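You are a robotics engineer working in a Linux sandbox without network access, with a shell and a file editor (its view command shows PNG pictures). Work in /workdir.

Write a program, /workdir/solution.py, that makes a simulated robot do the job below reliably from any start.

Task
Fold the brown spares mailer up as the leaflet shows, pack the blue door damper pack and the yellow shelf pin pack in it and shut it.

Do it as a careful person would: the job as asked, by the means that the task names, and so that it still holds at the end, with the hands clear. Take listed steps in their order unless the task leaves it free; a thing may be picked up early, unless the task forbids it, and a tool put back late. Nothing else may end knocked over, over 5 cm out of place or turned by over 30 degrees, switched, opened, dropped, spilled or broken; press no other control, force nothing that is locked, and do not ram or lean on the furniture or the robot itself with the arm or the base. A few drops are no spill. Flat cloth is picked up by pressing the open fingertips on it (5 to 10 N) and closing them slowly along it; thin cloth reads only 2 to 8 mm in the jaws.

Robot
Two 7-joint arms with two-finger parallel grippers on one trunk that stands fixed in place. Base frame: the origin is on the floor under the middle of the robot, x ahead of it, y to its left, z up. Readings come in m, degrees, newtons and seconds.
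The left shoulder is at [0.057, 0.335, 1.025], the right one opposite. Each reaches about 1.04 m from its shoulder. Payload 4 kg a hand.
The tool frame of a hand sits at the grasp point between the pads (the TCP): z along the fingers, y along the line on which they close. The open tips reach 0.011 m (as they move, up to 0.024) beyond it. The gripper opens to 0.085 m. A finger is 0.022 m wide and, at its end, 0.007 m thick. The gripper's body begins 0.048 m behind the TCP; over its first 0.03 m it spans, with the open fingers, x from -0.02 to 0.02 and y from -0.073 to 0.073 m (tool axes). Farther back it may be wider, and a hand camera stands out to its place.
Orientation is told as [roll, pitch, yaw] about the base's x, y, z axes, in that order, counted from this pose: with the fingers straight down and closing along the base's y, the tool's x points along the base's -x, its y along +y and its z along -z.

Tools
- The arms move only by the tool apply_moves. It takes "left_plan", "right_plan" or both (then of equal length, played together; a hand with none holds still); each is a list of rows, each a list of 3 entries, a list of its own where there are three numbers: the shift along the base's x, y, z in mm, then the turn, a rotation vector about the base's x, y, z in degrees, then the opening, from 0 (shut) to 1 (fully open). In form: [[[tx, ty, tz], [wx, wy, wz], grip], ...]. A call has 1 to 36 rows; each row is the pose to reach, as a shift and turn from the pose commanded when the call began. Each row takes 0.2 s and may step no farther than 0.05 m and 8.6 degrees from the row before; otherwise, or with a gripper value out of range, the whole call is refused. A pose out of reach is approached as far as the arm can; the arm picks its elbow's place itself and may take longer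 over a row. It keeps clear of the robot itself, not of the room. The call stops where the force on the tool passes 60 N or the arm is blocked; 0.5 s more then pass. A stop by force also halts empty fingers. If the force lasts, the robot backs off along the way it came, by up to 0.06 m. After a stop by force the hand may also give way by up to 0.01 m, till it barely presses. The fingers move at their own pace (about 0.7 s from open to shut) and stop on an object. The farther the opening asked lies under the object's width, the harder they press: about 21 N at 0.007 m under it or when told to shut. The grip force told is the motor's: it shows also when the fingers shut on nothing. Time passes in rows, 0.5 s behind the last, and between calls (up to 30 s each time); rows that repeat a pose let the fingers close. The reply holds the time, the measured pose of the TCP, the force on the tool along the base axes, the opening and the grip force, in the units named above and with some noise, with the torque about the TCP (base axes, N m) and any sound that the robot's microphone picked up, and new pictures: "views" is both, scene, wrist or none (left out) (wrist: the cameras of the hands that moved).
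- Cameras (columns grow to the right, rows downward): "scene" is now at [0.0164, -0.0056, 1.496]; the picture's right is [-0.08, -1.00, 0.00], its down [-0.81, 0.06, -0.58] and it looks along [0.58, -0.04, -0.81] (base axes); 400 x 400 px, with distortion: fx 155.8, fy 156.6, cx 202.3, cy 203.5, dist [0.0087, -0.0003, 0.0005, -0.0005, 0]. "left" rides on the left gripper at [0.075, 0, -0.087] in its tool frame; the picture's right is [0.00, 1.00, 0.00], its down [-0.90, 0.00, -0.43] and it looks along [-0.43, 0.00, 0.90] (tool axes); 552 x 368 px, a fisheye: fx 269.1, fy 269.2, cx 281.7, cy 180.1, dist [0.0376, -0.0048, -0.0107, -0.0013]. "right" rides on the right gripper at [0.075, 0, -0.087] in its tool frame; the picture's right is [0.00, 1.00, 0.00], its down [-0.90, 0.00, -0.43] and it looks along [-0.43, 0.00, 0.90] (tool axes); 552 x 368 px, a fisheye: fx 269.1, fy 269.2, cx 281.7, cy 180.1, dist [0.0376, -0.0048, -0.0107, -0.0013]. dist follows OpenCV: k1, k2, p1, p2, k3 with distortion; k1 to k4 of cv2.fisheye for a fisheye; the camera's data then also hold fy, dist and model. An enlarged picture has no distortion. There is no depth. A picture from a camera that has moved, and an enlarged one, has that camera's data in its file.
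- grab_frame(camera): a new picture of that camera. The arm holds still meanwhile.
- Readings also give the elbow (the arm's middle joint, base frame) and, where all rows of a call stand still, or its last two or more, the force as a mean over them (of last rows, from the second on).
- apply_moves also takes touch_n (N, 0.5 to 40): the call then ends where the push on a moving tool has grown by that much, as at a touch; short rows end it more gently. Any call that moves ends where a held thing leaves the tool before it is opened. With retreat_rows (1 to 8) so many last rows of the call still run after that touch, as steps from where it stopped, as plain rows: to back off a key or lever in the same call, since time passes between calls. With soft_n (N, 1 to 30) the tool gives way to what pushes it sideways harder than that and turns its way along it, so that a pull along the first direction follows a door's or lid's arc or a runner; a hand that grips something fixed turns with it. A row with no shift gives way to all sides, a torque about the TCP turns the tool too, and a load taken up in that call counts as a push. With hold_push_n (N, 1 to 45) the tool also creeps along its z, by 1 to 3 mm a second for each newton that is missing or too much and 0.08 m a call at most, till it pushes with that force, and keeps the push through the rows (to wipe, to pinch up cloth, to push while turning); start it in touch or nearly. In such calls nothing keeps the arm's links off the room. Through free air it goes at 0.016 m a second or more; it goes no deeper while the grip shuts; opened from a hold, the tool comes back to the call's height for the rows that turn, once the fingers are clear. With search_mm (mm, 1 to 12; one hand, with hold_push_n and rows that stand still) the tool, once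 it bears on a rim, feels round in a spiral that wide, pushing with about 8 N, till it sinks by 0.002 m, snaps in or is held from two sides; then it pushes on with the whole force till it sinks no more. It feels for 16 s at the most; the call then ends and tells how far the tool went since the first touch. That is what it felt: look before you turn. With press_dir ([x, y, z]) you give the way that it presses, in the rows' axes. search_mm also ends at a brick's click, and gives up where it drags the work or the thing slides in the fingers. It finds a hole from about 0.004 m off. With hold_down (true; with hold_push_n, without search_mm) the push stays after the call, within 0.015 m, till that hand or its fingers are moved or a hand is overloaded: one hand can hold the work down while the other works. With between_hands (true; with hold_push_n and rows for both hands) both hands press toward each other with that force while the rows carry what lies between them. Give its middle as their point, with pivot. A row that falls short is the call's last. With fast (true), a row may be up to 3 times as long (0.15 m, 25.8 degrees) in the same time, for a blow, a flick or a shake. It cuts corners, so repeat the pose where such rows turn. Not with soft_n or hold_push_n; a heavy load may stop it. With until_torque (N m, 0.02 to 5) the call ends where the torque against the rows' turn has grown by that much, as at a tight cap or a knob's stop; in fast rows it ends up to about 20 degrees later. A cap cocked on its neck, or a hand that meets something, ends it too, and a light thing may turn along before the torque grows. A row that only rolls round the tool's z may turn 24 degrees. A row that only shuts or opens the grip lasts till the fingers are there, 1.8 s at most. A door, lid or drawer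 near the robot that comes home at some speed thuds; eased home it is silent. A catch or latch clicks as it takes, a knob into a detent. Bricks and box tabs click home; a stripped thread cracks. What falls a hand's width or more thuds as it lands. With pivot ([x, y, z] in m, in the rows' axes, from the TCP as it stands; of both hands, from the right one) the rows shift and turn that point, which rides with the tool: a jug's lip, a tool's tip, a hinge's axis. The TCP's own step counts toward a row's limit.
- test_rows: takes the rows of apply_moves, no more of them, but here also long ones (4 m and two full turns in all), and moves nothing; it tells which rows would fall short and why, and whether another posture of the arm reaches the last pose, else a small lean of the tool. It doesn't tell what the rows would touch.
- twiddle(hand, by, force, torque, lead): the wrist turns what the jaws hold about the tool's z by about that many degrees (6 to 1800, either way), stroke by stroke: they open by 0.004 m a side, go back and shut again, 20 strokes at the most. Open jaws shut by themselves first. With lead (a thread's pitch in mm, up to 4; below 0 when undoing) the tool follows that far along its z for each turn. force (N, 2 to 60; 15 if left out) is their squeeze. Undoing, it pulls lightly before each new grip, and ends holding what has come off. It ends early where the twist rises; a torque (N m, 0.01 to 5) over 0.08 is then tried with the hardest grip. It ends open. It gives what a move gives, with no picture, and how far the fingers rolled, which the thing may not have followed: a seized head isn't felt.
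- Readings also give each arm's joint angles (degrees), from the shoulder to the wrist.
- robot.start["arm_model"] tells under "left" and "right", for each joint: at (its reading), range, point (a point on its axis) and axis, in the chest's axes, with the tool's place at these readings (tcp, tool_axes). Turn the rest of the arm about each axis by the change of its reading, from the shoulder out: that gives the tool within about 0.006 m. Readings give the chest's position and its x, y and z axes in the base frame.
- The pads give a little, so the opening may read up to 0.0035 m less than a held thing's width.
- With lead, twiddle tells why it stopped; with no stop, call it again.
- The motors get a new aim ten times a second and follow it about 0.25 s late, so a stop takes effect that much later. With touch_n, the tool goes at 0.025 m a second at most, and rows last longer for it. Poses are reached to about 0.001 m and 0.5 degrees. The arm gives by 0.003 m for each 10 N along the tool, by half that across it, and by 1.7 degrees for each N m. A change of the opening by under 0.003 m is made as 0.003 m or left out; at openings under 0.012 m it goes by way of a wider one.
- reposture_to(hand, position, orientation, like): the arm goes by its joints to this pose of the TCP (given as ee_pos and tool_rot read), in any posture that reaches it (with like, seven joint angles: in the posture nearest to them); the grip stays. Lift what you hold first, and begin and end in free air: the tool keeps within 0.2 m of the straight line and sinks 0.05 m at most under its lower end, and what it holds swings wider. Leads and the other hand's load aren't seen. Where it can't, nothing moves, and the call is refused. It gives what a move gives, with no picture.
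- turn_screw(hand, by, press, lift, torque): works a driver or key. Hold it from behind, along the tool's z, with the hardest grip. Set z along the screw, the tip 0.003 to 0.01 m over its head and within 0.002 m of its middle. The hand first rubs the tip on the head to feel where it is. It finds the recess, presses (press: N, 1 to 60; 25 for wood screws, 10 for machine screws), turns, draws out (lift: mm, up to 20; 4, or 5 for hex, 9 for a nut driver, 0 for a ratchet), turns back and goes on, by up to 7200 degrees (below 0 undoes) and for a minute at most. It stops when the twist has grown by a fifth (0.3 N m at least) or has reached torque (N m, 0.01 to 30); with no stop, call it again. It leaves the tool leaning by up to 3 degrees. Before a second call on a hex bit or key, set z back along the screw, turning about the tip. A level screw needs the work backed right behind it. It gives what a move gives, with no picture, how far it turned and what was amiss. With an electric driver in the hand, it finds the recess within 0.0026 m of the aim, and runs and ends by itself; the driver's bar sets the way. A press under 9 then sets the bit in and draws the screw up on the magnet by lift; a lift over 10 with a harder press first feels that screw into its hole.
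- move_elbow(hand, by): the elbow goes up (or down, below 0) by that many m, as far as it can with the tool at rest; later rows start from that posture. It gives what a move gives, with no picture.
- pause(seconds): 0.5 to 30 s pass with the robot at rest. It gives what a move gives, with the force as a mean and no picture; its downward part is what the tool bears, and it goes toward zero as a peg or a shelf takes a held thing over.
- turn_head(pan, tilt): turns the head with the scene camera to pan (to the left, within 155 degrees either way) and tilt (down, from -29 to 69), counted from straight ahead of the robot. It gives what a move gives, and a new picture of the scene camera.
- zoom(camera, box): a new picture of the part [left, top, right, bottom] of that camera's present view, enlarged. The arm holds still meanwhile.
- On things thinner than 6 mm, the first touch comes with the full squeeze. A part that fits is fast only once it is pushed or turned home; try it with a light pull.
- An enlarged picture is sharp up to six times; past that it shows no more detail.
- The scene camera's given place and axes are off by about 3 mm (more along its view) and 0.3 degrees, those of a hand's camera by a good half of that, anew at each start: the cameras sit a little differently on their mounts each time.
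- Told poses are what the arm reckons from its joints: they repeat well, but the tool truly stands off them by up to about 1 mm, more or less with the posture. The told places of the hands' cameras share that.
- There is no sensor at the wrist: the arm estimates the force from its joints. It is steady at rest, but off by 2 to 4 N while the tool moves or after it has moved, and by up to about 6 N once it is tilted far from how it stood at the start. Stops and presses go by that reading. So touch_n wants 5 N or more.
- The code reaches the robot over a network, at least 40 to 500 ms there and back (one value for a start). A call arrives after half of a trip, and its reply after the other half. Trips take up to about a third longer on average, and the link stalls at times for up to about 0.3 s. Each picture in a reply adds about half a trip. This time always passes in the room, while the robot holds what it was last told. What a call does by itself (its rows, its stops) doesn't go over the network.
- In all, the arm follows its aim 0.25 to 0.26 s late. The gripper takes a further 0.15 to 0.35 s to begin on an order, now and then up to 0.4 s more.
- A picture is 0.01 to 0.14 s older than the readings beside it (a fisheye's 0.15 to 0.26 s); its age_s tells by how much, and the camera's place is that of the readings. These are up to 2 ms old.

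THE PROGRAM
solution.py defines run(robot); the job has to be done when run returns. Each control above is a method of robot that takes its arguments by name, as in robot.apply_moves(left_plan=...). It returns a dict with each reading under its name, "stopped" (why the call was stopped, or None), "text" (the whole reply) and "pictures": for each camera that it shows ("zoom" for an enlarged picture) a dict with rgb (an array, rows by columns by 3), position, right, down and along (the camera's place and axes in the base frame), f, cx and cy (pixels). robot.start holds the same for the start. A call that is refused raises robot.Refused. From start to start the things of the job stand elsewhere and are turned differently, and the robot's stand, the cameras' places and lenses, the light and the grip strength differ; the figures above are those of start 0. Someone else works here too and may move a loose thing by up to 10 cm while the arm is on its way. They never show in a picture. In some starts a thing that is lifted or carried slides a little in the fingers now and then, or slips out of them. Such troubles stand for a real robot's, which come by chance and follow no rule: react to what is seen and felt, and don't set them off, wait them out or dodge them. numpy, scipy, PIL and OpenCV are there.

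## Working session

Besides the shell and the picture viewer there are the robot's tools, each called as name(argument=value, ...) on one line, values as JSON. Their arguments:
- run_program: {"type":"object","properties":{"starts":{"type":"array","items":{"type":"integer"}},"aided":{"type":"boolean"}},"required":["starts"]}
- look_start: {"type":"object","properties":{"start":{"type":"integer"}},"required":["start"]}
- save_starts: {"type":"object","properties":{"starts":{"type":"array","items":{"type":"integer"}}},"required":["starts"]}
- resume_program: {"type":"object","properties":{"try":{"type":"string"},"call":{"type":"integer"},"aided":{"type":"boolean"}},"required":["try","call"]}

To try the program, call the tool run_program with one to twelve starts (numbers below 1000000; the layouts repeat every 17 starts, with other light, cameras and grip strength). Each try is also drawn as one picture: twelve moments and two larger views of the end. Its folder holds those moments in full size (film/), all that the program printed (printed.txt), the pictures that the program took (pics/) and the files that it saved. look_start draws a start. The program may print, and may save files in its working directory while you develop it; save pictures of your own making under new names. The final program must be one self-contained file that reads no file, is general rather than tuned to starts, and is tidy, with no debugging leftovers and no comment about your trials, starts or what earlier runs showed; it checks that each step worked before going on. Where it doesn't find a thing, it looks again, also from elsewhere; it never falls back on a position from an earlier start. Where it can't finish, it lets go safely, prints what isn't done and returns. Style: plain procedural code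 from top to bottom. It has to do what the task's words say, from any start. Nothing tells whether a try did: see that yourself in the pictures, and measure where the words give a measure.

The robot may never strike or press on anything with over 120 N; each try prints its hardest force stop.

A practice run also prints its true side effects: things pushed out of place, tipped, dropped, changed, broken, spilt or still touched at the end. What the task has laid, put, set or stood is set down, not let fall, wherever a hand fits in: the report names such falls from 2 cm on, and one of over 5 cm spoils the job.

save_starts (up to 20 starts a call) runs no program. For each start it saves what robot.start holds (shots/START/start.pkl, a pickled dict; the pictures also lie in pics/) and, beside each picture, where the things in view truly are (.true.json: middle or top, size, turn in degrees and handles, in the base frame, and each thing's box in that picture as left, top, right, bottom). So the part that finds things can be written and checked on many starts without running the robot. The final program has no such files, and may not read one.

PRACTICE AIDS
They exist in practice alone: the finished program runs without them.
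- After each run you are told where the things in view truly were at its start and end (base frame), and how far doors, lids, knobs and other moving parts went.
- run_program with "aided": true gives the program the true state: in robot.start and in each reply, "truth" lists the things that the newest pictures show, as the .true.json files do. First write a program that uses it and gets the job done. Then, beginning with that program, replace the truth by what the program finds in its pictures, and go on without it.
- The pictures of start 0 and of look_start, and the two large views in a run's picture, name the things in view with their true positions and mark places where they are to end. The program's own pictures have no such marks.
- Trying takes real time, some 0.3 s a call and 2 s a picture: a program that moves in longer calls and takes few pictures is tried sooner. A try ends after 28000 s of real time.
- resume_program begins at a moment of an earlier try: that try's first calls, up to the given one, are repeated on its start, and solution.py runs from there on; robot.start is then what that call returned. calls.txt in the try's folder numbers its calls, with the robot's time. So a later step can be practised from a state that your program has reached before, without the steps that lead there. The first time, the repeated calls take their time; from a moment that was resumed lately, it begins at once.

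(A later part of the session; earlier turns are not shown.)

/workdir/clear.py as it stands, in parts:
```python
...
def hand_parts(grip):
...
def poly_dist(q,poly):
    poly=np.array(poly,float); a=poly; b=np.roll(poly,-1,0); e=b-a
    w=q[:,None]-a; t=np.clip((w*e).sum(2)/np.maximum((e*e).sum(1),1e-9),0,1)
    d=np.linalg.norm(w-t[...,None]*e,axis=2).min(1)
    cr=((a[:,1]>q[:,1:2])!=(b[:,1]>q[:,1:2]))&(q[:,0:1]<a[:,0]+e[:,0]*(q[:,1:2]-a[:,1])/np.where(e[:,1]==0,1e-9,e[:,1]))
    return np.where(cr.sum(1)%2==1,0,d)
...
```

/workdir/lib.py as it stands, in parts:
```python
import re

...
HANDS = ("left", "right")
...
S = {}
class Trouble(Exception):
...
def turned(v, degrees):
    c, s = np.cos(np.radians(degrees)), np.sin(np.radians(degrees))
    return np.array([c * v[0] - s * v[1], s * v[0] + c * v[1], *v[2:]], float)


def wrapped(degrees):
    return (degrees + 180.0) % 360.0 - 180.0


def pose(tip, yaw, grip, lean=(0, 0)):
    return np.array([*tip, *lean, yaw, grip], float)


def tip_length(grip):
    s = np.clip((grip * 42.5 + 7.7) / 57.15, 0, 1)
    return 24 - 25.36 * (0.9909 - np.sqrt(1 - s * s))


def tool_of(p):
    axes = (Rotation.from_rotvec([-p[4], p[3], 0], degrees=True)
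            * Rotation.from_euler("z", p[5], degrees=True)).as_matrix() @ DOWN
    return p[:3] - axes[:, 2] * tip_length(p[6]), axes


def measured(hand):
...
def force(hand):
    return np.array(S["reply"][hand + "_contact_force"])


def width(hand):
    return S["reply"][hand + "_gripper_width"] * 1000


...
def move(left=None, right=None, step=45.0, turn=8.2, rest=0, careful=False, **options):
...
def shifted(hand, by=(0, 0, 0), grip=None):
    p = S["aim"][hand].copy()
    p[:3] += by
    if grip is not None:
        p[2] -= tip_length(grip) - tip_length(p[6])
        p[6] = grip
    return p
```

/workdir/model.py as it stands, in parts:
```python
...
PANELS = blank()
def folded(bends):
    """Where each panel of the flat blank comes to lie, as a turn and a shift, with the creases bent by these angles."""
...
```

```bash
cd /workdir; cat > main.py <<'EOF'


def frame(turn=0, side=1):
    """Gives a maker of poses in the mailer's frame, turned by turn and, for side=-1, mirrored end for end."""
    x, y, yaw = S["box"] + [0, 0, turn]

    def at(hand, tip, camera, grip, lean=(0, 0)):
        spin = YAWS[hand] + wrapped(yaw + (camera if side > 0 else 180 - camera) - 180 - YAWS[hand])
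        return pose(turned(np.multiply(tip, [side, 1, 1]), yaw) + [x, y, S["table"]], spin, grip,
                    turned(np.multiply(lean, [side, 1]), yaw))
    return at


def corner(point, lean, across):
    """Where the middle of the fingertips is when a point so far across from it, in the lean's plane, is at point."""
    return np.array(point, float) - across * np.array([np.cos(np.radians(lean)), 0, -np.sin(np.radians(lean))])


def under_panel(crease, angle, radius, y):
    a = np.radians(angle)
    return [crease + radius * np.cos(a) + 1.5 * np.sin(a), y, 1.5 + radius * np.sin(a) - 1.5 * np.cos(a)]


def raised(p, height):
    return np.array([*p[:2], max(p[2], S["table"] + height), *p[3:]])


def parked(like=None):
    like = S["aim"]["left"] if like is None else like
    return pose([S["ahead"] - 110, S["edge"] + 360, S["table"] + 200], like[5], like[6])


def look():
    """Brings the right hand's camera over the mailer and measures where it lies and how it is folded."""
    left, right = S["aim"]["left"], S["aim"]["right"]
    above = pose([*(S["box"][:2] + turned([0, -20], S["box"][2])), S["table"] + HIGH], right[5], 0.55)
    move(left=[raised(left, 110), parked()], right=[raised(right, HIGH), above])
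    locate()


def slide(goal):
    """Presses two fingertips on the flat blank and takes it a stroke toward goal."""
    box = S["box"].copy()
    change = np.array([*(goal[:2] - box[:2]), wrapped(goal[2] - box[2])]) * 1.25
    change /= max(1, abs(change[2]) / 55, np.hypot(*change[:2]) / 110)

    def place(spot, t):
        return box[:2] + change[:2] * t + turned(spot, box[2] + change[2] * t)

    def merit(pair):
        left, right = (np.array([place(spot, t) for t in (0, 0.5, 1)]) for spot in pair)
        both = np.vstack([left, right])
        outside = max(S["edge"] + 25 - both[:, 1].min(), S["ahead"] - 150 - both[:, 0].min(),
                      both[:, 0].max() - 700, both[:, 1].max() - S["edge"] - 350, 0)
        apart = np.linalg.norm(np.subtract(*pair))
        return min((left - right)[:, 1].min(), 160) + min(apart, 260) - 5 * outside - 5 * max(200 - apart, 0)

    pair = max(permutations(SPOTS, 2), key=merit)

    def left(t, z):
        return pose([*place(pair[0], t), S["table"] + z], 180, 0)

    def right(t, z):
        return pose([*place(pair[1], t), S["table"] + z + 3], -180, 0, (0, -20))

    move(left=[parked(left(0, 0)), left(0, 90), left(0, 14)], right=[right(0, 200), right(0, 90), right(0, 14)])
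    move(left=[left(0, -2)], right=[right(0, -2)], step=5)
    parts = (0.25, 0.5, 0.75, 1)
    move(left=[left(t, -2) for t in parts], right=[right(t, -2) for t in parts], step=15)
    move(left=[left(1, 30)], right=[right(1, 30)], step=16)
    S["box"] = box + 0.7 * change


def lay_out():
    """Slides the blank until its front wall overhangs the bench's right edge."""
    for _ in range(14):
        x, y, yaw = S["box"]
        if abs(wrapped(yaw)) < 6 and abs(y - S["edge"] - 64) < 12 and abs(x - S["ahead"] + 10) < 20:
            return
        yaw = wrapped(yaw) - np.clip(wrapped(yaw), -44, 44)
        reach = [turned(point, yaw)[0] for point in OUTLINE]
        x = max(min(S["ahead"] - 10, S["ahead"] + 215 - max(reach)), NEAREST - min(reach))
        slide(np.array([x, S["edge"] + 64 + min(abs(yaw) * 3, 110), yaw]))
        look()
    raise Trouble("the blank does not slide to the bench's edge")


def raise_wall(wall):
    """Lifts the overhanging front or back wall from below and presses it far over, so that it stays upright."""
    at = frame(-90 if wall == "front" else 90)

    def finger(x, z, lean=30):
        return at("right", corner([x, -20, z], lean, -11), 0, 1, (lean, 0))

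    def push(angle, radius=48, lean=30):
        return finger(*under_panel(56.4, angle, radius, 0)[::2], lean)

    def on_floor(z, x=-15):
        return at("left", corner([x, -20, z], -15, -11), 180, 1, (-15, 0))

    def on_flap(z):
        return at("left", [0, -158, z + 3.8], -90, 1, (0, -20))

    if wall == "front":
        move(left=[parked(on_floor(0)), on_floor(80), on_floor(12)],
             right=[finger(150, 200), finger(150, 80), finger(135, -18)])
        move(left=[on_floor(-11)], right=[finger(105, -18)], step=6)
        move(right=[push(a) for a in (*range(0, 106, 15), 85, 65, 45, 30)], step=25)
        move(left=[on_floor(20), on_floor(60, -40), at("left", [-60, -120, 60], -90, 1, (0, -20)), on_flap(40), on_flap(12)])
        move(left=[on_flap(-13)], step=12)
        way = [push(a, 50) for a in range(45, 101, 15)]
    else:
        move(left=[parked(on_flap(0)), at("left", [-150, -100, 170], -90, 1), on_flap(100), on_flap(12)],
             right=[finger(200, 200), finger(310, 60), finger(305, -28)])
        move(left=[on_flap(-13)], right=[finger(264, -28)], step=12)
        way = [push(a, 207) for a in range(0, 101, 10)] + [push(98, 150), push(96, 90), push(96, 50)]
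    move(right=way + [push(110, 50), push(122, 52, 20), push(132, 52, 10)], step=25)
    move(right=[push(a, 55, 5) for a in range(140, 171, 10)], step=6)
    for angle in range(175, 191, 5):
        move(right=[push(angle, 55, 5)], step=6)
        if force("right")[2] > 40:
            break
    call("pause", seconds=6)
    move(right=[push(150, 52, 10), push(130, 50, 15), push(110, 50), push(90, 50), push(70, 50), finger(130, 50)])
    move(left=[on_flap(20), on_flap(110)], right=[finger(150, 100, 20), finger(190, HIGH, 0)])
    S["bends"].update({wall: 97, (wall + " ear", 1): -45, (wall + " ear", -1): -45})


def carry(goal):
    """Pinches the front wall and slides the mailer to goal."""
    box = S["box"].copy()
    turn = wrapped(goal[2] - box[2])
    lid_flat = S["bends"].get("back", 0) < 45
    turns = [turn % 360] if lid_flat else [turn, turn - 360 * np.sign(turn)] if abs(turn) > 150 else [turn]
    yaw, turn = min(((box[2] % 180 - k, t) for t in turns for k in (0, 180, 360)),
                    key=lambda o: max(abs(o[0] + 150), abs(o[0] + o[1] + 150)))
    count = int(abs(turn) / 16) + 1
    way = [box + np.array([*(goal[:2] - box[:2]), turn]) * t / count for t in range(1, count + 1)]
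    for b in way:
        b[0] = max(b[0], NEAREST - min(turned(point, b[2])[0] for point in OUTLINE if lid_flat or point[1] < 60))

    def grasp(b, z, grip):
        return pose([*(b[:2] + turned([0, -56.4], b[2])), S["table"] + z], yaw + b[2] - box[2], grip)

    move(right=[grasp(box, HIGH, 0.55), grasp(box, 24, 0.55)])
    move(right=[grasp(box, 24, 0)], rest=4)
    if 0.8 < width("right") < 7:
        move(right=[grasp(b, 25, 0) for b in way], step=25)
        S["box"] = way[-1]
    move(right=[grasp(S["box"], 24, 0.55)], rest=3)


def clamping(side, z, grip):
    return frame(0, side)("left", [-46 - 0.14 * z, -56.4, z], 180, grip, (-8, 0))


def clamp(side):
    """The left hand grips the front wall and presses the mailer on the bench; the right one goes to its end."""
    at = frame(0, side)
    move(left=[parked(clamping(side, 0, 0.4)), at("left", [-170, -70, 170], 180, 0.4), clamping(side, 110, 0.4), clamping(side, 14, 0.4)],
         right=[at("right", [200, -60, HIGH], -90, 0), at("right", [200, -60, 120], -90, 0, (20, 0))])
    move(left=[clamping(side, 8, 0.1), clamping(side, 8, 0)], rest=3)
    if not 0.8 < width("left") < 7:
        raise Trouble("the left hand missed the front wall")
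    move(left=[clamping(side, -6, 0)], step=5)


def unclamp(side):
    move(left=[clamping(side, 6, 0)], step=6)
    move(left=[clamping(side, 10, 0.4)], rest=3)
    move(left=[clamping(side, 110, 0.4), frame(0, side)("left", [-170, -70, 170], 180, 0.4)])


def fold_ears(side):
    """Strokes both ears of one end far into the mailer, so that they spring back to square."""
    at = frame(0, side)
    clamp(side)
    for end, wall, swing, deepest in ((1, "back", -22, 39), (-1, "front", 0, 36.5)):
        def finger(x, y, z=21):
            return at("right", [x, end * y, z], swing - 90, 0, turned([53, 0], swing))

        move(right=[finger(190, 115, 40), finger(126, 115)])
        move(right=[finger(*p) for p in ((127, 72), (124, 52), (113, 37), (97, 26), (86, 18), (75, 18), (64, 27), (60, deepest))],
             step=12, rest=2)
        move(right=[finger(64, 25), finger(77, 17), finger(112, 20), finger(190, 30, 40)], step=20)
        S["bends"][wall + " ear", side] = 90
    unclamp(side)
    S["bends"].update(front=90, back=85)


def roll_side(side):
    """Lifts one side wall, rolls its inner wall down over the ears and presses the tabs into their slots."""
    at = frame(0, side)

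    def jaws(x, z, gap, lean):
        return at("right", corner([x, -25, z], lean, -gap / 2), -90, gap / 85, (lean, 0))

    def lift(angle):
        return at("right", corner(under_panel(93.2, angle, 105, -25), 45, -34.5), -90, 55 / 85, (45, 0))

    def finger(x, y, z, lean=0):
        return at("right", [x, y, z], -90, 0, (lean, 0))

    clamp(side)
    if S["bends"].get(("outer", -side), 0) < 45:
        move(right=[finger(190, 115, 132, 53), finger(120, 115, 132, 53)])
        move(right=[finger(120, 57, 132, 53)], step=12)
        move(right=[finger(120, 85, 132, 53), finger(200, 60, 132, 53)])
    move(right=[jaws(260, 60, 55, 45), jaws(255, -42, 55, 45), jaws(205, -42, 55, 45)])
    move(right=[lift(a) for a in range(0, 91, 15)], step=22)
    for k in ((70, 98, 55, 45), (56, 80, 53, 37), (50, 62, 50, 23), (55, 42, 42, 14), (60, 28, 36, 6),
              (64, 17, 32, 0), (70, 10, 26, 0), (79, 9, 16, 0), (90, 9, 0, 0)):
        move(right=[jaws(*k)], step=10, turn=5, rest=1)
    for x in (94, 98, 102):
        if width("right") < 13:
            break
        move(right=[jaws(x, 9, 0, 0)], step=4, rest=2)
    locked = width("right") < 13
    move(right=[jaws(75, 12, 30, 0)], rest=2)
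    move(right=[jaws(75, 80, 30, 0)])
    if locked:
        move(right=[finger(88, -20, 85)], rest=3)
        move(right=[finger(88, -20, 66)])
        move(right=[finger(88, -20, 54)], step=2, rest=1)
    move(right=[finger(88, -20, 110), finger(170, -60, 150)])
    unclamp(side)
    S["bends"].update({"back": 90, ("outer", side): 90, ("top", side): 90, ("inner", side): 90})


def fold_wing(side):
    """The left hand holds the lid while the right one strokes a wing far over, so that it springs back to square."""
    at = frame(0, side)

    def hold(z, grip):
        return at("left", [5 - 0.18 * (z - 150), 56.4, z], 180, grip, (-10, 0))

    def finger(x, y):
        return at("right", [x, y, 128], -90, 0, (65, 0))

    aside = at("left", [-190, -40, 270], 180, 0.5)
    move(left=[parked(aside), aside, hold(270, 0.5), hold(156, 0.5)],
         right=[at("right", [200, -40, HIGH], -90, 0), finger(200, -20), finger(190, 95), finger(119, 95)])
    move(left=[hold(152, 0)], rest=4)
    if not 0.8 < width("left") < 7:
        raise Trouble("the left hand missed the lid")
    move(left=[hold(146, 0)], step=5)
    move(right=[finger(*p) for p in ((119, 72), (117, 52), (106, 37), (90, 26), (78, 18), (67, 18), (56, 27), (52, 39))],
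         step=12, rest=2)
    move(right=[finger(56, 25), finger(69, 10), finger(90, -15), finger(190, -30)], step=20)
    move(left=[hold(156, 0.5)], rest=3)
    move(left=[hold(270, 0.5), aside])
    S["bends"]["wing", side] = 91


def steadying(z):
    return frame()("left", [-97 - 0.3 * (z - 60), -22, z], 180, 0, (-17, 0))


def steady(right):
    """The left fingertips press on the near side wall while the right hand goes its way."""
    aside = frame()("left", [-220, 100, 200], 180, 0)
    move(left=[parked(aside), aside, steadying(130), steadying(70)], right=right)
    move(left=[steadying(46)], step=6)


def unsteady():
    move(left=[steadying(130), frame()("left", [-220, 100, 200], 180, 0)])


def fold_tuck():
    """Pinches the tuck flap and bends it square; it springs half way back and so will bear on the front wall."""
    at = frame()

    def pinch(angle, radius, grip, back=0):
        a = np.radians(angle)
        return at("right", [40, 58 + back - radius * np.sin(a), 170 + radius * np.cos(a)], 0, grip, (0, -angle))

    steady([at("right", [40, 0, 275], 0, 0.5), pinch(0, 100, 0.5), pinch(0, 14, 0.5)])
    move(right=[pinch(0, 14, 0)], rest=4)
    if not 0.8 < width("right") < 7:
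        raise Trouble("the right hand missed the tuck flap")
    move(right=[pinch(a, 14, 0, a / 6) for a in range(10, 91, 10)], turn=6, rest=3)
    move(right=[pinch(a, 14, 0, (a - 50) / 3) for a in (70, 50)], turn=6)
    move(right=[pinch(50, 14, 0.4)], rest=3)
    move(right=[pinch(50, 80, 0.4)])
    unsteady()
    S["bends"]["tuck"] = 50


def stretch(p):
    """How far the right wrist is from its shoulder in this pose."""
    place, axes = tool_of(p)
    return np.linalg.norm(place - HAND * axes[:, 2] - SHOULDER)


def reaching(x, y, z, grip):
    """A pose of the right hand that leans toward its shoulder as little as the reach allows, camera uppermost."""
    away = np.degrees(np.arctan2(y - SHOULDER[1], x - SHOULDER[0]))
    poses = [pose([x, y, S["table"] + z + 11 * np.sin(np.radians(lean))], away - 180, grip, turned([-lean, 0], away))
             for lean in range(0, 62, 2)]
    return next((p for p in poses if stretch(p) < STRETCH), poses[-1])


def grasping(pack, z, grip):
    """The nearer of the two poses that take the pack across its width, leaning along its length."""
    poses = [pose([*pack[:2], S["table"] + z], YAWS["right"] + wrapped(way - 180 - YAWS["right"]), grip, turned([15, 0], way))
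             for way in (pack[2], pack[2] + 180)]
    return min(poses, key=stretch)


def look_for(colour):
    """Measures both packs from over the place where this one was last seen."""
    right = S["aim"]["right"]
    view = reaching(*S["packs"][colour][:2] - [45, 15], 170, 0.8)
    move(right=[raised(right, 130), raised(view, min(HIGH, right[2] - S["table"])), view])
    locate_packs()
    return S["packs"][colour]


def draw_near(colour):
    """Rakes a pack that lies out of reach toward the mailer."""
    pack = S["packs"][colour]
    others = [p[:2] for name, p in S["packs"].items() if name != colour]

    def merit(end):
        track = np.linspace(pack[:2], end, 12)[3:]
        room = min([np.linalg.norm(track - other, axis=1).min() for other in others] + [125])
        return 3 * room - 0.3 * np.linalg.norm(end - pack[:2]) - 3 * max(np.linalg.norm(end - SHOULDER[:2]) - 680, 0)

    end = max((np.array([S["box"][0] + 195, S["edge"] + y]) for y in range(80, 321, 20)), key=merit)
    way = (end - pack[:2]) / np.linalg.norm(end - pack[:2])
    depth = np.abs(turned(way, -pack[2])) @ PACK[:2] / 2
    begin, finish = pack[:2] - way * (depth + 28), end - way * (depth + 10)
    move(right=[reaching(*begin, 60, 0.3), reaching(*begin, 4, 0.3)], step=35)
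    move(right=[reaching(*p, 4, 0.3) for p in np.linspace(begin, finish, 8)[1:]], step=20)
    move(right=[reaching(*finish - 8 * way, 60, 0.3)])
    S["packs"][colour] = np.array([*end, pack[2]])


def put_in(colour, x, aside):
    """Sets the pack down in the mailer and, if asked, pushes it on toward the near end."""
    at = frame()
    pack = S["packs"][colour]

    def inside(x, z, grip):
        return at("right", [x, 4 - 0.27 * (z - 10), z], -90, grip, (0, -15))

    move(right=[grasping(pack, 70, 0.8), grasping(pack, 6.5, 0.8)], step=35)
    move(right=[grasping(pack, 6.5, 0.48)], rest=4)
    if abs(width("right") - PACK[1] + 1.5) > 4:
        move(right=[shifted("right", grip=0.8)], rest=3)
        return
    move(right=[grasping(pack, 25, 0.48), at("right", [175, -25, 25], -90, 0.48, (0, -15)), at("right", [175, -25, 85], -90, 0.48, (0, -15)),
                inside(x, 85, 0.48)], step=30, turn=7)
    move(right=[inside(x, 30, 0.48), inside(x, 9, 0.48)], step=12)
    move(right=[shifted("right", grip=0.63)], rest=3)
    move(right=[inside(x, 45, 0.63)], step=15)
    if aside:
        move(right=[inside(0, 45, 0), inside(28, 45, 0)], rest=1)
        move(right=[inside(28, 10, 0), inside(-11, 10, 0), inside(0, 12, 0)], step=10)
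    move(right=[inside(0, 110, 0.5), at("right", [0, -60, HIGH], -90, 0.55)])
    S["packs"][colour] = np.array([*at("right", [-46 if aside else x, 4, 0], 0, 0)[:2], S["box"][2] + 90])


def shut_lid():
    """With the jaws astride its crease, steers the tuck flap in behind the front wall, then presses the lid home."""
    at = frame()

    def astride(lid, tuck, lean, radius=30):
        a, t = np.radians(lid), np.radians(lid + tuck)
        reach = (109.5 * np.array([-np.sin(a), np.cos(a)]) + radius * np.array([-np.sin(t), np.cos(t)])
                 + 1.5 * np.array([np.cos(t), np.sin(t)]))
        outward, across = np.array([np.cos(a), np.sin(a)]), turned([1, 0], lean)
        gap = (1.5 - reach @ outward) / (across @ outward)
        return at("right", [10, *([56.4, 60.6] + reach + across * gap / 2)], 0, gap / 85, (0, -lean))

    def on_lid(y, z, gap=85, lean=10):
        return at("right", [10, *([y, z] - turned([gap / 2, 0], lean))], 0, gap / 85, (0, -lean))

    steady([at("right", [10, 44, HIGH], 0, 0.5)])
    move(right=[astride(0, 45, 0, 36)], step=20)
    move(right=[astride(0, t, 0, 36) for t in (60, 75, 90)] + [astride(10, 100, 0, 36)], step=6, rest=1)
    move(right=[astride(*k) for k in ((20, 100, 0, 36), (30, 100, 3, 34), (40, 100, 6, 32), (50, 106, 10), (56, 113, 12))], step=6, rest=2)
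    move(right=[astride(62, 113, 15), astride(68, 113, 15), astride(73, 109, 15)], step=4, rest=1)
    move(right=[on_lid(0, 76, 60, 15), on_lid(-3, 72, 80), on_lid(-15, 70), on_lid(-30, 68), on_lid(-35, 62), on_lid(-35, 51)], step=4, rest=5)
    move(right=[on_lid(-35, 70), on_lid(-35, 150)], step=20)
    unsteady()
    S["bends"].update(lid=90, tuck=90)


def turn_to(yaw, margin, ahead=0):
    """Carries the mailer until it stands turned by yaw with its middle so far inside the bench's right edge."""
    goal = np.array([S["ahead"] + ahead, S["edge"] + margin, yaw])
    for _ in range(4):
        if np.all(np.abs([*(S["box"] - goal)[:2], wrapped(S["box"][2] - yaw)]) < [25, 12, 7]):
            return
        carry(goal)
        look()
    raise Trouble("the mailer does not follow the hand")


def work():
    survey()
    lay_out()
    raise_wall("front"); look()
    turn_to(180, 80)
    raise_wall("back"); look()
    for side in (-1, 1):
        turn_to(-90 * side, 150)
        fold_ears(side); look()
    for side in (1, -1):
        turn_to(-90 * side, 150)
        roll_side(side); look()
    for side in (-1, 1):
        turn_to(-90 * side, 150)
        fold_wing(side); look()
    turn_to(0, 130, -55)
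    fold_tuck(); look()
    for colour, x in (("blue", -18), ("yellow", 18)):
        for _ in range(5):
            if np.linalg.norm(S["packs"][colour][:2] - S["box"][:2]) < 70:
                break
            pack = look_for(colour)
            if stretch(grasping(pack, 6, 0.8)) > STRETCH:
                draw_near(colour)
            else:
                put_in(colour, x, x < 0); look(); locate_packs()
    shut_lid(); look()
EOF
cat > const.py <<'EOF'


YAWS = {"left": 145, "right": -145}
HIGH = 260
NEAREST = 195
SHOULDER = np.array([58.0, -335.0, 1025.0])
HAND = 309.5
STRETCH = 705
PACK = np.array([90.0, 46.0, 17.0])
OUTLINE = np.array([(s * x, y) for s in (-1, 1) for x, y in ((142, -113), (219, -54), (219, 54), (132, 201), (77, 270), (60, 278))])
SPOTS = [(s * x, y) for s in (-1, 1) for x, y in ((125, 0), (175, 0), (100, -25), (70, -70), (60, 80), (55, 170), (80, 180))] + [
    (0, -35), (0, -70), (0, 150), (0, 200)]
EOF
cat > dev2.py <<'EOF'


# ---- development helpers
import time, pickle, inspect
np.set_printoptions(precision=1, suppress=True, linewidth=200)
T = {}
def absorb(r):
    for t in r.get('truth', []) or []:
        T[t['name'].replace('brown spares mailer ', '')] = t
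def short(n): return ''.join(w[0] for w in n.split()).upper() if n != 'lid' else 'lid'
def angles(r):
    seen = {t['name'].replace('brown spares mailer ', ''): t for t in r.get('truth', []) or []}
    m = seen.get('brown spares mailer')
    out = {short(n): round(t['now']) for n, t in sorted(seen.items()) if 'now' in t}
    if m: out['M'] = ([round(1000 * c) for c in m['centre']], round(m['yaw']), m['tilt'])
    for n, t in seen.items():
        if n.endswith('pack'): out[n[0]] = ([round(1000 * c) for c in t['centre']], round(t['yaw']), t['tilt'])
    old = S.setdefault('old', {}); new = {k: v for k, v in out.items() if old.get(k, 0) != v}; old.update(out)
    return ' '.join(f'{k}={v}'.replace(' ', '') for k, v in new.items())
def where():
    return '/'.join(f.function for f in inspect.stack(0)[2:7][::-1] if f.function not in ('move', 'call', 'run', 'work', '<module>', '_run_code', 'run_path', '_run_module_code', 'attempt'))
def call(name, **arguments):
    r = getattr(S["robot"], name)(**arguments)
    if 'clock' in r: S["reply"] = r
    absorb(r); S['n'] = S.get('n', 0) + 1
    with open('log.txt', 'a') as f:
        if 'left_elbow' in r:
            hs = [h for h in HANDS if h + '_plan' in arguments] or HANDS
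            loc = lambda v: turned(v, -S['box'][2]) if 'box' in S else v
            org = np.array([*S['box'][:2], S['table']]) if 'box' in S else 0
            extra = ' '.join(l for l in r['text'].split('\n') if not l.startswith(('left_', 'right_', 'chest', 'head', 'clock', 'left joint', 'right joint'))).strip()
            print(S['n'], f"{r['clock']:.0f}", where(), *[f"{h[0]}{np.round(loc(measured(h)[:3] - org)).astype(int)} F{np.round(loc(force(h))).astype(int)} w{width(h):.0f}".replace('[ ', '[').replace('  ', ' ').replace('  ', ' ') for h in hs], angles(r), ('STOP ' if r['stopped'] else '') + extra[:260], file=f)
        else: print(S['n'], name, where(), angles(r), file=f)
    if 'left_elbow' in r:
        with open('joints.txt', 'a') as f:
            print(S['n'], *[f"{h[0]} {np.round(measured(h)[:6]).astype(int)} el {np.round(np.array(r[h + '_elbow']) * 1000).astype(int)} j {np.round(r[h + '_joint angles']).astype(int)}" for h in HANDS], file=f)
    return r
def keep(tag, pics):
    S['k'] = S.get('k', 0) + 1
    pickle.dump(dict(tag=tag, n=S['n'], pics=pics, truth=dict(T), reply={k: v for k, v in S['reply'].items() if k not in ('pictures', 'truth')},
        state={k: S[k] for k in ('box', 'bends', 'edge', 'table', 'ahead', 'packs', 'aim') if k in S}), open(f'look{S["k"]:02d}.pkl', 'wb'))
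EOF
cat > aid.py <<'EOF'


def true_pose(n):
    m = T[n]; return np.array([m['centre'][0] * 1000, m['centre'][1] * 1000, m['yaw']])
def pictures():
    a = call('grab_frame', camera='right')['pictures']['right']
    b = call('zoom', camera='right', box=[141, 0, 421, 280])['pictures']['zoom']
    return dict(right=a, zoom=b)
def locate():
    pics = pictures(); keep(where(), pics)
    S['box'] = true_pose('brown spares mailer')
    print(S['n'], f"{S['reply']['clock']:.0f}s", S['box'], ' '.join(f"{short(n)}={t['now']:.0f}" for n, t in sorted(T.items()) if abs(t.get('now', 0)) > 1))
def true_packs():
    S['packs'] = {n.split()[0]: true_pose(n) for n in T if n.endswith('pack')}
def locate_packs():
    if 'look_for' in where(): keep(where(), pictures())
    true_packs(); print(S['n'], S['packs'])
def survey():
    absorb(S['robot'].start); S.update(table=730, bends={}, edge=T['mailer leaflet']['centre'][1] * 1000 - 530, box=true_pose('brown spares mailer'))
    true_packs()
    S['ahead'] = float(np.clip(min(p[0] - np.abs(turned([1, 0], -p[2])) @ PACK[:2] / 2 for p in S['packs'].values()) - 235, 425, 560))
    left, right = S['aim']['left'], S['aim']['right']
    top = raised(left, 460)
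    over = np.array([*parked()[:2], *top[2:]])
    move(left=[top, over, parked()], right=[pose([450, S['edge'] - 200, 1000], right[5], 0.55)])
    keep('head', dict(scene=call('grab_frame', camera='scene')['pictures']['scene']))
    move(right=[pose([450, S['edge'] - 50, 1000], -180, 0.55)])
    print('edge', S['edge'], 'ahead', S['ahead'])
    look()
def run(robot):
    begin(robot); t0 = time.time()
    try: work()
    except (Trouble, robot.Refused) as t: print('TROUBLE', S['n'], t)
    print('real', time.time() - t0)
EOF
sed -i 's/^import re$/import re\nfrom itertools import permutations/' lib.py
cat > mk2.sh <<'EOF'
#!/bin/bash
cd /workdir; cat lib.py const.py model.py "$@" > solution.py; python3 -m py_compile solution.py && echo built
EOF
chmod +x mk2.sh; ./mk2.sh main.py dev2.py aid.py
```

```text
built
```

```bash
cd /workdir; cat > dry.py <<'EOF'
import sys,pickle,json,copy
src=open('/workdir/clear.py').read().split('\n',1)[1].split("\ndef at(")[0]
exec(''.join(open('/workdir/'+f).read() for f in ('lib.py','const.py','model.py','main.py','dev2.py','aid.py'))); exec(src)
from scipy.spatial import cKDTree
s=int(sys.argv[1]); deep=len(sys.argv)>2
st=pickle.load(open(f'/workdir/shots/{s}/start.pkl','rb')); things={}
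for c in ('scene','left','right'):
    for x in json.load(open(f'/workdir/shots/{s}/pics/000_{c}.true.json'))['things']: things[x['name']]=x
st['truth']=list(things.values()); LF=np.array(things['mailer leaflet']['centre'])*1000
class R:
    class Refused(Exception): pass
    start=st; clock=0
robot=R(); robot.cur={}
def width(h):
    if 'aim' not in S or h not in S['aim']: return 85
    g=S['aim'][h][6]*85
    return max(g,3) if 'put_in' not in where2() else 44.5
def where2(): return '/'.join(f.function for f in inspect.stack(0))
force=lambda h: np.array([0,0,50.])
def leaf(pts):
    d=np.array([0,155,283.]); L=np.linalg.norm(d); d/=L; q=pts-LF; u=q@d; n=q@np.array([0,-d[2],d[1]])
    return np.sqrt(np.maximum(abs(q[:,0])-210,0)**2+np.maximum(abs(u)-L/2,0)**2+n**2).min()
realmove=move
def call(name,**a):
    S['n']=S.get('n',0)+1
    if name=='apply_moves':
        n=len(next(v for k,v in a.items() if k.endswith('plan'))); R.clock+=n*.2+.8
        worst={}
        for i in range(n):
            P=dict(S['aim'])
            for h in HANDS:
                if h+'_plan' in a:
                    row=a[h+'_plan'][i]; p0,a0=tool_of(S['aim'][h]); ax=Rotation.from_rotvec(row[1],degrees=True).as_matrix()@a0
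                    P[h]=(p0+row[0]+ax[:,2]*tip_length(row[2]),ax,row[2])
            W={}
            for h in HANDS:
                if not isinstance(P[h],tuple): P[h]=(P[h][:3],tool_of(P[h])[1],P[h][6])
                tip,ax,g=P[h]; W[h]={k:tip+(v[::3]*[1,1,-1])@ax.T for k,v in hand_parts(round(float(g),1)).items()}
                sh=SHOULDER*[1,-1 if h=='left' else 1,1]; d=np.linalg.norm(tip-ax[:,2]*(HAND+tip_length(g))-sh)
                if d>712 or d<260: worst[h,'reach']=max(worst.get((h,'reach'),0),round(d))
            if i%2 and i<n-1: continue
            A={h:np.vstack(list(W[h].values())) for h in HANDS}
            if np.linalg.norm(P['left'][0]-P['right'][0])<420:
                d=cKDTree(A['left']).query(A['right'],distance_upper_bound=30)[0].min()
                if d<15: worst['hands',]=min(worst.get(('hands',),99),round(d))
            for h in HANDS:
                d=leaf(A[h])
                if d<25: worst[h,'leaflet']=min(worst.get((h,'leaflet'),99),round(d))
                if deep and h+'_plan' in a and 'box' in S and 'carry' not in where2():
                    pl=folded(S['bends'])
                    for hn,pts in W[h].items():
                        loc=(pts-[*S['box'][:2],S['table']])@Rotation.from_euler('z',S['box'][2],degrees=True).as_matrix()
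                        if loc[:,2].min()>230: continue
                        for nm,(Rr,t) in pl.items():
                            f=(loc-t)@Rr; hh=np.maximum(np.abs(f[:,2]-1.5)-1.5,0); m=hh<4
                            if m.any():
                                d=np.hypot(poly_dist(f[m,:2],PANELS[nm][3]),hh[m]).min()
                                if d<4: worst[h[0],hn[:4],nm if isinstance(nm,str) else f'{nm[0]}{nm[1]:+d}']=round(d)
        if worst: print(S['n'],where(),' '.join('/'.join(k)+f'={v}' for k,v in worst.items()))
    elif name=='pause': R.clock+=a['seconds']
    S['reply']=dict(st,stopped=None,clock=R.clock,pictures=dict(scene=0)); return S['reply']
def keep(*a): pass
def locate(): print('   look',S['n'],round(R.clock),S['box'],round(S['aim']['left'][5]),round(S['aim']['right'][5]))
def locate_packs(): print('   packs',S['packs'])
run(robot); print(R.clock,S['n'])
EOF
time python3 dry.py 16 deep
```

```text
edge -197.0 ahead 517.2417367730404
   look 5 11 [507. -60.   1.] 0 -180
8 lay_out/slide l/tip+/lid=0 l/tip-/lid=0 r/tip+/inner+1=0 r/tip-/inner+1=0
9 lay_out/slide l/tip+/lid=2 l/tip-/lid=0 r/tip+/inner+1=0 r/tip-/inner+1=0 l/tip+/back=0 l/tip-/back=0
   look 11 26 [ 507.2 -123.9    0.1] 180 -180
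13 raise_wall l/tip+/floor=0 l/tip-/floor=0 r/tip+/front=1 r/tip-/front=1
14 raise_wall r/tip+/front=0 r/tip-/front=0
17 raise_wall l/tip+/top-1=1 l/tip+/inner-1=0 l/tip-/top-1=1 l/tip-/inner-1=0 l/tip+/outer-1=0 l/tip-/outer-1=0
20 raise_wall r/tip+/floor=3 r/tip-/floor=3
23 raise_wall l/tip+/top-1=4 l/tip+/inner-1=1 l/tip-/top-1=4 l/tip-/inner-1=1
   look 24 66 [ 507.2 -123.9    0.1] 0 -270
   look 30 83 [ 517.2 -117.   180. ] 0 0
33 raise_wall l/tip+/inner+1=0 l/tip-/inner+1=0 l/tip+/outer+1=0 l/tip+/top+1=1 l/tip-/outer+1=0 l/tip-/top+1=1 r/tip+/tuck=3 r/tip-/tuck=2 r/link/tuck=0
34 raise_wall r/tip+/tuck=0 r/tip-/tuck=0
36 raise_wall r/tip+/floor=3 r/tip-/floor=3
39 raise_wall l/tip+/top+1=4 l/tip+/inner+1=1 l/tip-/top+1=4 l/tip-/inner+1=1
   look 40 119 [ 517.2 -117.   180. ] 0 -270
   look 45 132 [517.2 -47.   90. ] 0 -270
48 fold_ears/clamp l/tip+/front=0 l/tip-/floor=3 l/tip-/front=0 l/link/front=0 l/tip+/floor=3
49 fold_ears/clamp l/tip+/floor=0 l/tip+/front=0 l/tip-/floor=0 l/tip-/front=0 l/link/front=0
51 fold_ears r/tip+/back ear-1=0 r/tip-/back ear-1=0 r/tip+/back=3 r/tip-/back=1 r/link/back=0 r/link/lid=2 r/link/back ear-1=1 r/link/wing-1=0 r/body/wing-1=0
54 fold_ears r/tip+/front ear-1=3 r/tip-/front ear-1=3 r/tip+/front=2 r/link/front=0 r/link/front ear-1=1 r/tip-/front=1
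56 fold_ears/unclamp l/tip+/floor=1 l/tip+/front=0 l/tip-/floor=1 l/tip-/front=0 l/link/front=0
   look 59 172 [517.2 -47.   90. ] 270 -180
   look 65 188 [517.2 -47.  -90. ] 270 -270
68 fold_ears/clamp l/tip+/floor=3 l/tip+/front=0 l/tip-/front=0 l/link/front=1 l/tip-/floor=3
69 fold_ears/clamp l/tip+/floor=0 l/tip+/front=0 l/link/front=1 l/tip-/floor=0 l/tip-/front=0
71 fold_ears r/tip+/back ear+1=0 r/tip-/back ear+1=3
74 fold_ears r/tip+/front ear+1=0 r/tip-/front ear+1=0
76 fold_ears/unclamp l/tip+/floor=1 l/tip+/front=0 l/link/front=1 l/tip-/floor=1 l/tip-/front=0
   look 79 228 [517.2 -47.  -90. ] 270 0
81 roll_side/clamp l/tip+/floor=3 l/tip+/front=0 l/tip-/front=0 l/link/front=1 l/tip-/floor=3
82 roll_side/clamp l/tip+/floor=0 l/tip+/front=0 l/link/front=1 l/tip-/floor=0 l/tip-/front=0
84 roll_side r/tip+/wing+1=0 r/tip-/wing+1=0
85 roll_side r/tip+/wing+1=3
86 roll_side r/link/inner+1=4
87 roll_side r/tip+/inner+1=0
91 roll_side r/tip-/front ear+1=3
92 roll_side r/tip-/front ear+1=3
95 roll_side r/tip-/front ear+1=4
96 roll_side r/tip+/front ear+1=0 r/link/front ear+1=1 r/tip-/front ear+1=0
101 roll_side r/tip+/front ear+1=1 r/tip-/front ear+1=0
103 roll_side/unclamp l/tip+/floor=1 l/tip+/front=0 l/link/front=1 l/tip-/floor=1 l/tip-/front=0
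   look 106 275 [517.2 -47.  -90. ] 270 0
   look 112 292 [ 517.2  -47.  -270. ] 270 -270
114 roll_side/clamp l/tip+/front=0 l/tip-/floor=3 l/tip-/front=0 l/tip+/floor=3 l/link/front=1
115 roll_side/clamp l/tip+/floor=0 l/tip+/front=0 l/link/front=1 l/tip-/floor=0 l/tip-/front=0
116 roll_side r/link/inner-1=4
117 roll_side r/tip-/inner-1=0
121 roll_side r/tip+/front ear-1=3
122 roll_side r/tip+/front ear-1=3
125 roll_side r/tip+/front ear-1=4
126 roll_side r/tip+/front ear-1=0 r/link/front ear-1=1 r/tip-/front ear-1=0
131 roll_side r/tip+/front ear-1=0 r/tip-/front ear-1=1
133 roll_side/unclamp l/tip+/floor=1 l/tip+/front=0 l/link/front=1 l/tip-/floor=1 l/tip-/front=0
   look 136 335 [ 517.2  -47.  -270. ] 270 -180
138 fold_wing l/tip+/lid=0 l/tip+/tuck=0 l/link/tuck=1 l/tip-/lid=0 l/tip-/tuck=0
139 fold_wing l/tip+/lid=0 l/tip+/tuck=0 l/link/tuck=1 l/tip-/lid=0 l/tip-/tuck=0
140 fold_wing r/tip+/wing-1=0 r/tip-/wing-1=0 r/link/wing-1=1 r/link/lid=1
   look 144 357 [ 517.2  -47.  -270. ] 270 -180
   look 150 373 [ 517.2  -47.  -450. ] 270 -270
153 fold_wing l/tip+/lid=0 l/tip+/tuck=0 l/link/tuck=1 l/tip-/lid=0 l/tip-/tuck=0
154 fold_wing l/tip+/lid=0 l/tip+/tuck=0 l/link/tuck=1 l/tip-/lid=0 l/tip-/tuck=0
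155 fold_wing r/tip+/wing+1=0 r/tip-/wing+1=0 r/link/lid=1 r/link/wing+1=1
   look 159 402 [ 517.2  -47.  -450. ] 270 0
   look 165 420 [ 462.2  -67.  -360. ] 270 -180
168 fold_tuck/steady l/tip+/front ear-1=0 l/tip+/outer-1=0 l/tip+/top-1=0 l/tip+/inner-1=0 l/tip-/front ear-1=0 l/tip-/outer-1=0 l/tip-/top-1=0 l/tip-/inner-1=0
169 fold_tuck r/tip+/tuck=0 r/link/tuck=3 r/tip-/tuck=0
170 fold_tuck r/tip+/tuck=0 r/link/tuck=0 r/tip-/tuck=0 r/tip+/lid=0 r/tip-/lid=0
171 fold_tuck r/tip+/lid=2 r/tip+/tuck=2 r/tip-/lid=4 r/tip-/tuck=3
172 fold_tuck r/tip-/tuck=0
   look 175 449 [ 462.2  -67.  -360. ] 0 -180
176 look_for right/reach=729
   packs {'blue': array([810., -31., -29.]), 'yellow': array([802.,  67., -17.])}
180 look_for right/reach=718
   packs {'blue': array([ 657.2, -117. ,  -29. ]), 'yellow': array([802.,  67., -17.])}
181 put_in r/cam/wing+1=0
182 put_in r/cam/wing+1=0
183 put_in r/cam/wing+1=0
185 put_in r/plug/tuck=4 r/tip+/floor=3 r/tip-/floor=3
187 put_in r/plug/tuck=4
188 put_in r/plug/tuck=4
190 put_in r/plug/tuck=4
   look 191 490 [ 462.2  -67.  -360. ] 0 -270
   packs {'blue': array([ 416.2,  -63. , -270. ]), 'yellow': array([802.,  67., -17.])}
192 look_for right/reach=728
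   packs {'blue': array([ 416.2,  -63. , -270. ]), 'yellow': array([802.,  67., -17.])}
196 look_for right/reach=717
   packs {'blue': array([ 416.2,  -63. , -270. ]), 'yellow': array([657.2, -17. , -17. ])}
197 put_in r/cam/lid=3
198 put_in r/cam/lid=3
199 put_in r/cam/lid=3
201 put_in r/plug/tuck=4 r/tip+/floor=3 r/tip-/floor=3
203 put_in r/plug/tuck=4
204 put_in r/plug/tuck=4
   look 205 529 [ 462.2  -67.  -360. ] 0 -270
   packs {'blue': array([ 416.2,  -63. , -270. ]), 'yellow': array([ 480.2,  -63. , -270. ])}
207 shut_lid/steady l/tip+/front ear-1=0 l/tip+/outer-1=0 l/tip+/top-1=0 l/tip+/inner-1=0 l/tip-/front ear-1=0 l/tip-/outer-1=0 l/tip-/top-1=0 l/tip-/inner-1=0
208 shut_lid r/tip+/tuck=0
209 shut_lid r/tip+/tuck=0 r/tip-/tuck=0 r/link/tuck=3 r/tip-/lid=3
210 shut_lid r/tip-/tuck=3 r/link/tuck=0
211 shut_lid r/link/tuck=3 r/tip+/front=0
212 shut_lid r/tip+/front=0
   look 215 560 [ 462.2  -67.  -360. ] 0 -180
real 7.330018043518066
559.8 215
real	0m8.073s
user	0m7.989s
sys	0m0.132s
```

```bash
cd /workdir; python3 - <<'EOF'
s=open('main.py').read()
def rep(a,b,n=1):
    global s
    assert s.count(a)>=1,a
    s=s.replace(a,b)
rep('''    move(left=[raised(left, 110), parked()], right=[raised(right, HIGH), above])
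''','''    move(left=[raised(left, 110), parked()], right=[raised(right, HIGH), above])
    S["aim"] = {hand: measured(hand) for hand in HANDS}
''')
a=s.index('def grasping'); b=s.index('def draw_near')
s=s[:a]+'''def grasping(pack, z, grip):
    """Of the two poses that take the pack across its width, leaning along its length, the one with more reach and room."""
    def along(way):
        return pose([*pack[:2], S["table"] + z], YAWS["right"] + wrapped(way - 180 - YAWS["right"]), grip, turned([18, 0], way))

    def cost(way):
        x, y = turned(pack[:2] + turned([125, 0], way) - S["box"][:2], -S["box"][2])
        return max(stretch(along(way)), 670) + 3 * max(40 - np.hypot(max(abs(x) - 85, 0), max(abs(y - 30) - 30, 0)), 0)

    return along(min((pack[2], pack[2] + 180), key=cost))


def look_for(colour):
    """Points the right hand at the place where this pack was last seen and measures the packs."""
    way = S["packs"][colour][:2] - SHOULDER[:2]
    away, distance = np.degrees(np.arctan2(way[1], way[0])), np.linalg.norm(way)
    lean = np.degrees(np.arctan2(max(distance - 680, 0), HIGH))
    view = pose([*(SHOULDER[:2] + turned([min(distance - 20, 640), 0], away)), S["table"] + HIGH - 20], away - 180, 0.8, turned([-lean, 0], away))
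    move(right=[raised(S["aim"]["right"], 100), view])
    S["aim"]["right"] = measured("right")
    locate_packs()
    return S["packs"][colour]


'''+s[b:]
rep('''        return 3 * room - 0.3 * np.linalg.norm(end - pack[:2]) - 3 * max(np.linalg.norm(end - SHOULDER[:2]) - 680, 0)

    end = max((np.array([S["box"][0] + 195, S["edge"] + y]) for y in range(80, 321, 20)), key=merit)''',
'''        return 2 * room - 0.3 * np.linalg.norm(end - pack[:2]) - 4 * max(np.linalg.norm(end - SHOULDER[:2]) - 670, 0)

    end = max((S["box"][:2] + offset for offset in ((175, -100), (195, -90), (200, -60), (220, -30), (235, 0), (240, 50))), key=merit)''')
rep('''at("right", [x, 4 - 0.27 * (z - 10), z], -90, grip, (0, -15))''','''at("right", [x, 4 - 0.16 * (z - 10), z], -90, grip, (0, -18))''')
rep('''    move(right=[grasping(pack, 25, 0.48), at("right", [175, -25, 25], -90, 0.48, (0, -15)), at("right", [175, -25, 85], -90, 0.48, (0, -15)),
                inside(x, 85, 0.48)], step=30, turn=7)
''','''    beside = [at("right", [170, -70, z], -90, 0.48, (0, -18)) for z in (35, 78)]
    move(right=[grasping(pack, 35, 0.48), *beside, inside(70, 78, 0.48), inside(x, 78, 0.48)], step=30, turn=7)
''')
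rep('''    move(right=[inside(0, 110, 0.5), at("right", [0, -60, HIGH], -90, 0.55)])''','''    move(right=[inside(0, 70, 0.5), at("right", [0, -50, 110], -90, 0.55, (0, -18)), at("right", [0, -60, HIGH], -90, 0.55)])''')
rep('turn_to(0, 130, -55)','turn_to(0, 200, -55)')
rep('6.5, 0.','7, 0.')
rep('inside(x, 9, 0.48)','inside(x, 9.5, 0.48)')
open('main.py','w').write(s)
EOF
python3 dry.py 16 deep | sed -n '/fold_tuck/,$p'; for s in 0 5 6 7 9 11; do echo == $s; python3 dry.py $s | grep -v "look \|packs"; done
```

```text
176 fold_tuck/steady l/tip+/front ear-1=0 l/tip+/outer-1=0 l/tip+/top-1=0 l/tip+/inner-1=0 l/tip-/front ear-1=0 l/tip-/outer-1=0 l/tip-/top-1=0 l/tip-/inner-1=0
177 fold_tuck r/tip+/tuck=0 r/link/tuck=3 r/tip-/tuck=0
178 fold_tuck r/tip+/tuck=0 r/link/tuck=0 r/tip-/tuck=0 r/tip+/lid=0 r/tip-/lid=0
179 fold_tuck r/tip+/lid=2 r/tip+/tuck=2 r/tip-/lid=4 r/tip-/tuck=3
180 fold_tuck r/tip-/tuck=0
   look 183 480 [ 462.2    3.  -360. ] 0 0
   packs {'blue': array([810., -31., -29.]), 'yellow': array([802.,  67., -17.])}
   packs {'blue': array([637.2, -97. , -29. ]), 'yellow': array([802.,  67., -17.])}
189 put_in r/cam/front=4
192 put_in r/plug/tuck=3
193 put_in r/tip+/floor=3 r/tip-/floor=3
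197 put_in r/tip+/floor=4 r/tip-/floor=4
   look 199 525 [ 462.2    3.  -360. ] 0 -360
   packs {'blue': array([ 416.2,    7. , -270. ]), 'yellow': array([802.,  67., -17.])}
   packs {'blue': array([ 416.2,    7. , -270. ]), 'yellow': array([802.,  67., -17.])}
   packs {'blue': array([ 416.2,    7. , -270. ]), 'yellow': array([662.2, -57. , -17. ])}
206 put_in r/cam/top+1=2 r/cam/inner+1=4
208 put_in r/cam/wing+1=3
209 put_in r/plug/tuck=3
210 put_in r/tip+/floor=3 r/tip-/floor=3
   look 214 569 [ 462.2    3.  -360. ] 0 -360
   packs {'blue': array([ 416.2,    7. , -270. ]), 'yellow': array([ 480.2,    7. , -270. ])}
217 shut_lid/steady l/tip+/front ear-1=0 l/tip+/outer-1=0 l/tip+/top-1=0 l/tip+/inner-1=0 l/tip-/front ear-1=0 l/tip-/outer-1=0 l/tip-/top-1=0 l/tip-/inner-1=0
218 shut_lid r/tip+/tuck=0
219 shut_lid r/tip+/tuck=0 r/tip-/tuck=0 r/link/tuck=3 r/tip-/lid=3
220 shut_lid r/tip-/tuck=3 r/link/tuck=0
221 shut_lid r/link/tuck=3 r/tip+/front=0
222 shut_lid r/tip+/front=0
   look 225 602 [ 462.2    3.  -360. ] 0 0
real 7.597405433654785
602.0 225
== 0
edge -295.0 ahead 497.6607748959286
6 lay_out/slide left/leaflet=0
12 lay_out/slide left/leaflet=0
18 lay_out/slide left/leaflet=0
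24 raise_wall left/leaflet=0
25 raise_wall left/leaflet=0
45 raise_wall left/leaflet=0
46 raise_wall left/leaflet=0
61 fold_ears/clamp left/leaflet=0
62 fold_ears/clamp left/leaflet=0
81 fold_ears/clamp left/leaflet=0
82 fold_ears/clamp left/leaflet=0
96 roll_side/clamp left/leaflet=0
129 roll_side/clamp left/leaflet=0
154 fold_wing left/leaflet=0
169 fold_wing left/leaflet=0
170 fold_wing left/leaflet=0
185 fold_tuck/steady left/leaflet=0
186 fold_tuck/steady left/leaflet=0
214 draw_near right/leaflet=0
215 draw_near right/leaflet=0
227 shut_lid/steady left/leaflet=0
real 2.805159568786621
652.3999999999999 237
== 5
edge -246.0 ahead 520.5352536857074
real 3.1421964168548584
663.1999999999998 246
== 6
edge -246.0 ahead 529.1666565026753
37 turn_to/carry left/leaflet=23
38 turn_to/carry left/leaflet=23
39 turn_to/carry left/leaflet=23
40 turn_to/carry left/leaflet=23
41 turn_to/carry left/leaflet=23
42 turn_to/carry left/leaflet=23
44 raise_wall left/leaflet=23
54 turn_to/carry left/leaflet=23
55 turn_to/carry left/leaflet=23
56 turn_to/carry left/leaflet=23
57 turn_to/carry left/leaflet=23
58 turn_to/carry left/leaflet=23
186 fold_tuck/steady left/leaflet=25
199 draw_near right/reach=714
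216 draw_near right/leaflet=0
217 draw_near right/leaflet=12
real 3.1881539821624756
645.4 239
== 7
edge -97.0 ahead 482.83187245519593
181 fold_tuck/steady right/reach=712
191 draw_near right/reach=715
== 9
edge -146.0 ahead 540.8318724551959
181 fold_tuck/steady right/reach=715
208 draw_near right/reach=722
real 4.758435249328613
623.9999999999999 231
== 11
edge -196.0 ahead 444.73312663711033
205 draw_near right/leaflet=0
206 draw_near right/leaflet=1
real 4.3244078159332275
615.9999999999999 228<string>:522: RuntimeWarning: invalid value encountered in divide
Traceback (most recent call last):
  File "/workdir/dry.py", line 65, in <module>
    run(robot); print(R.clock,S['n'])
    ~~~^^^^^^^
  File "<string>", line 692, in run
  File "<string>", line 616, in work
  File "<string>", line 525, in draw_near
  File "<string>", line 484, in reaching
  File "<string>", line 484, in <genexpr>
  File "<string>", line 475, in stretch
  File "<string>", line 36, in tool_of
  File "scipy/spatial/transform/_rotation.pyx", line 2692, in scipy.spatial.transform._rotation.Rotation.__mul__
  File "scipy/spatial/transform/_rotation.pyx", line 870, in scipy.spatial.transform._rotation.Rotation.__init__
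ValueError: Found zero norm quaternions in `quat`.
```

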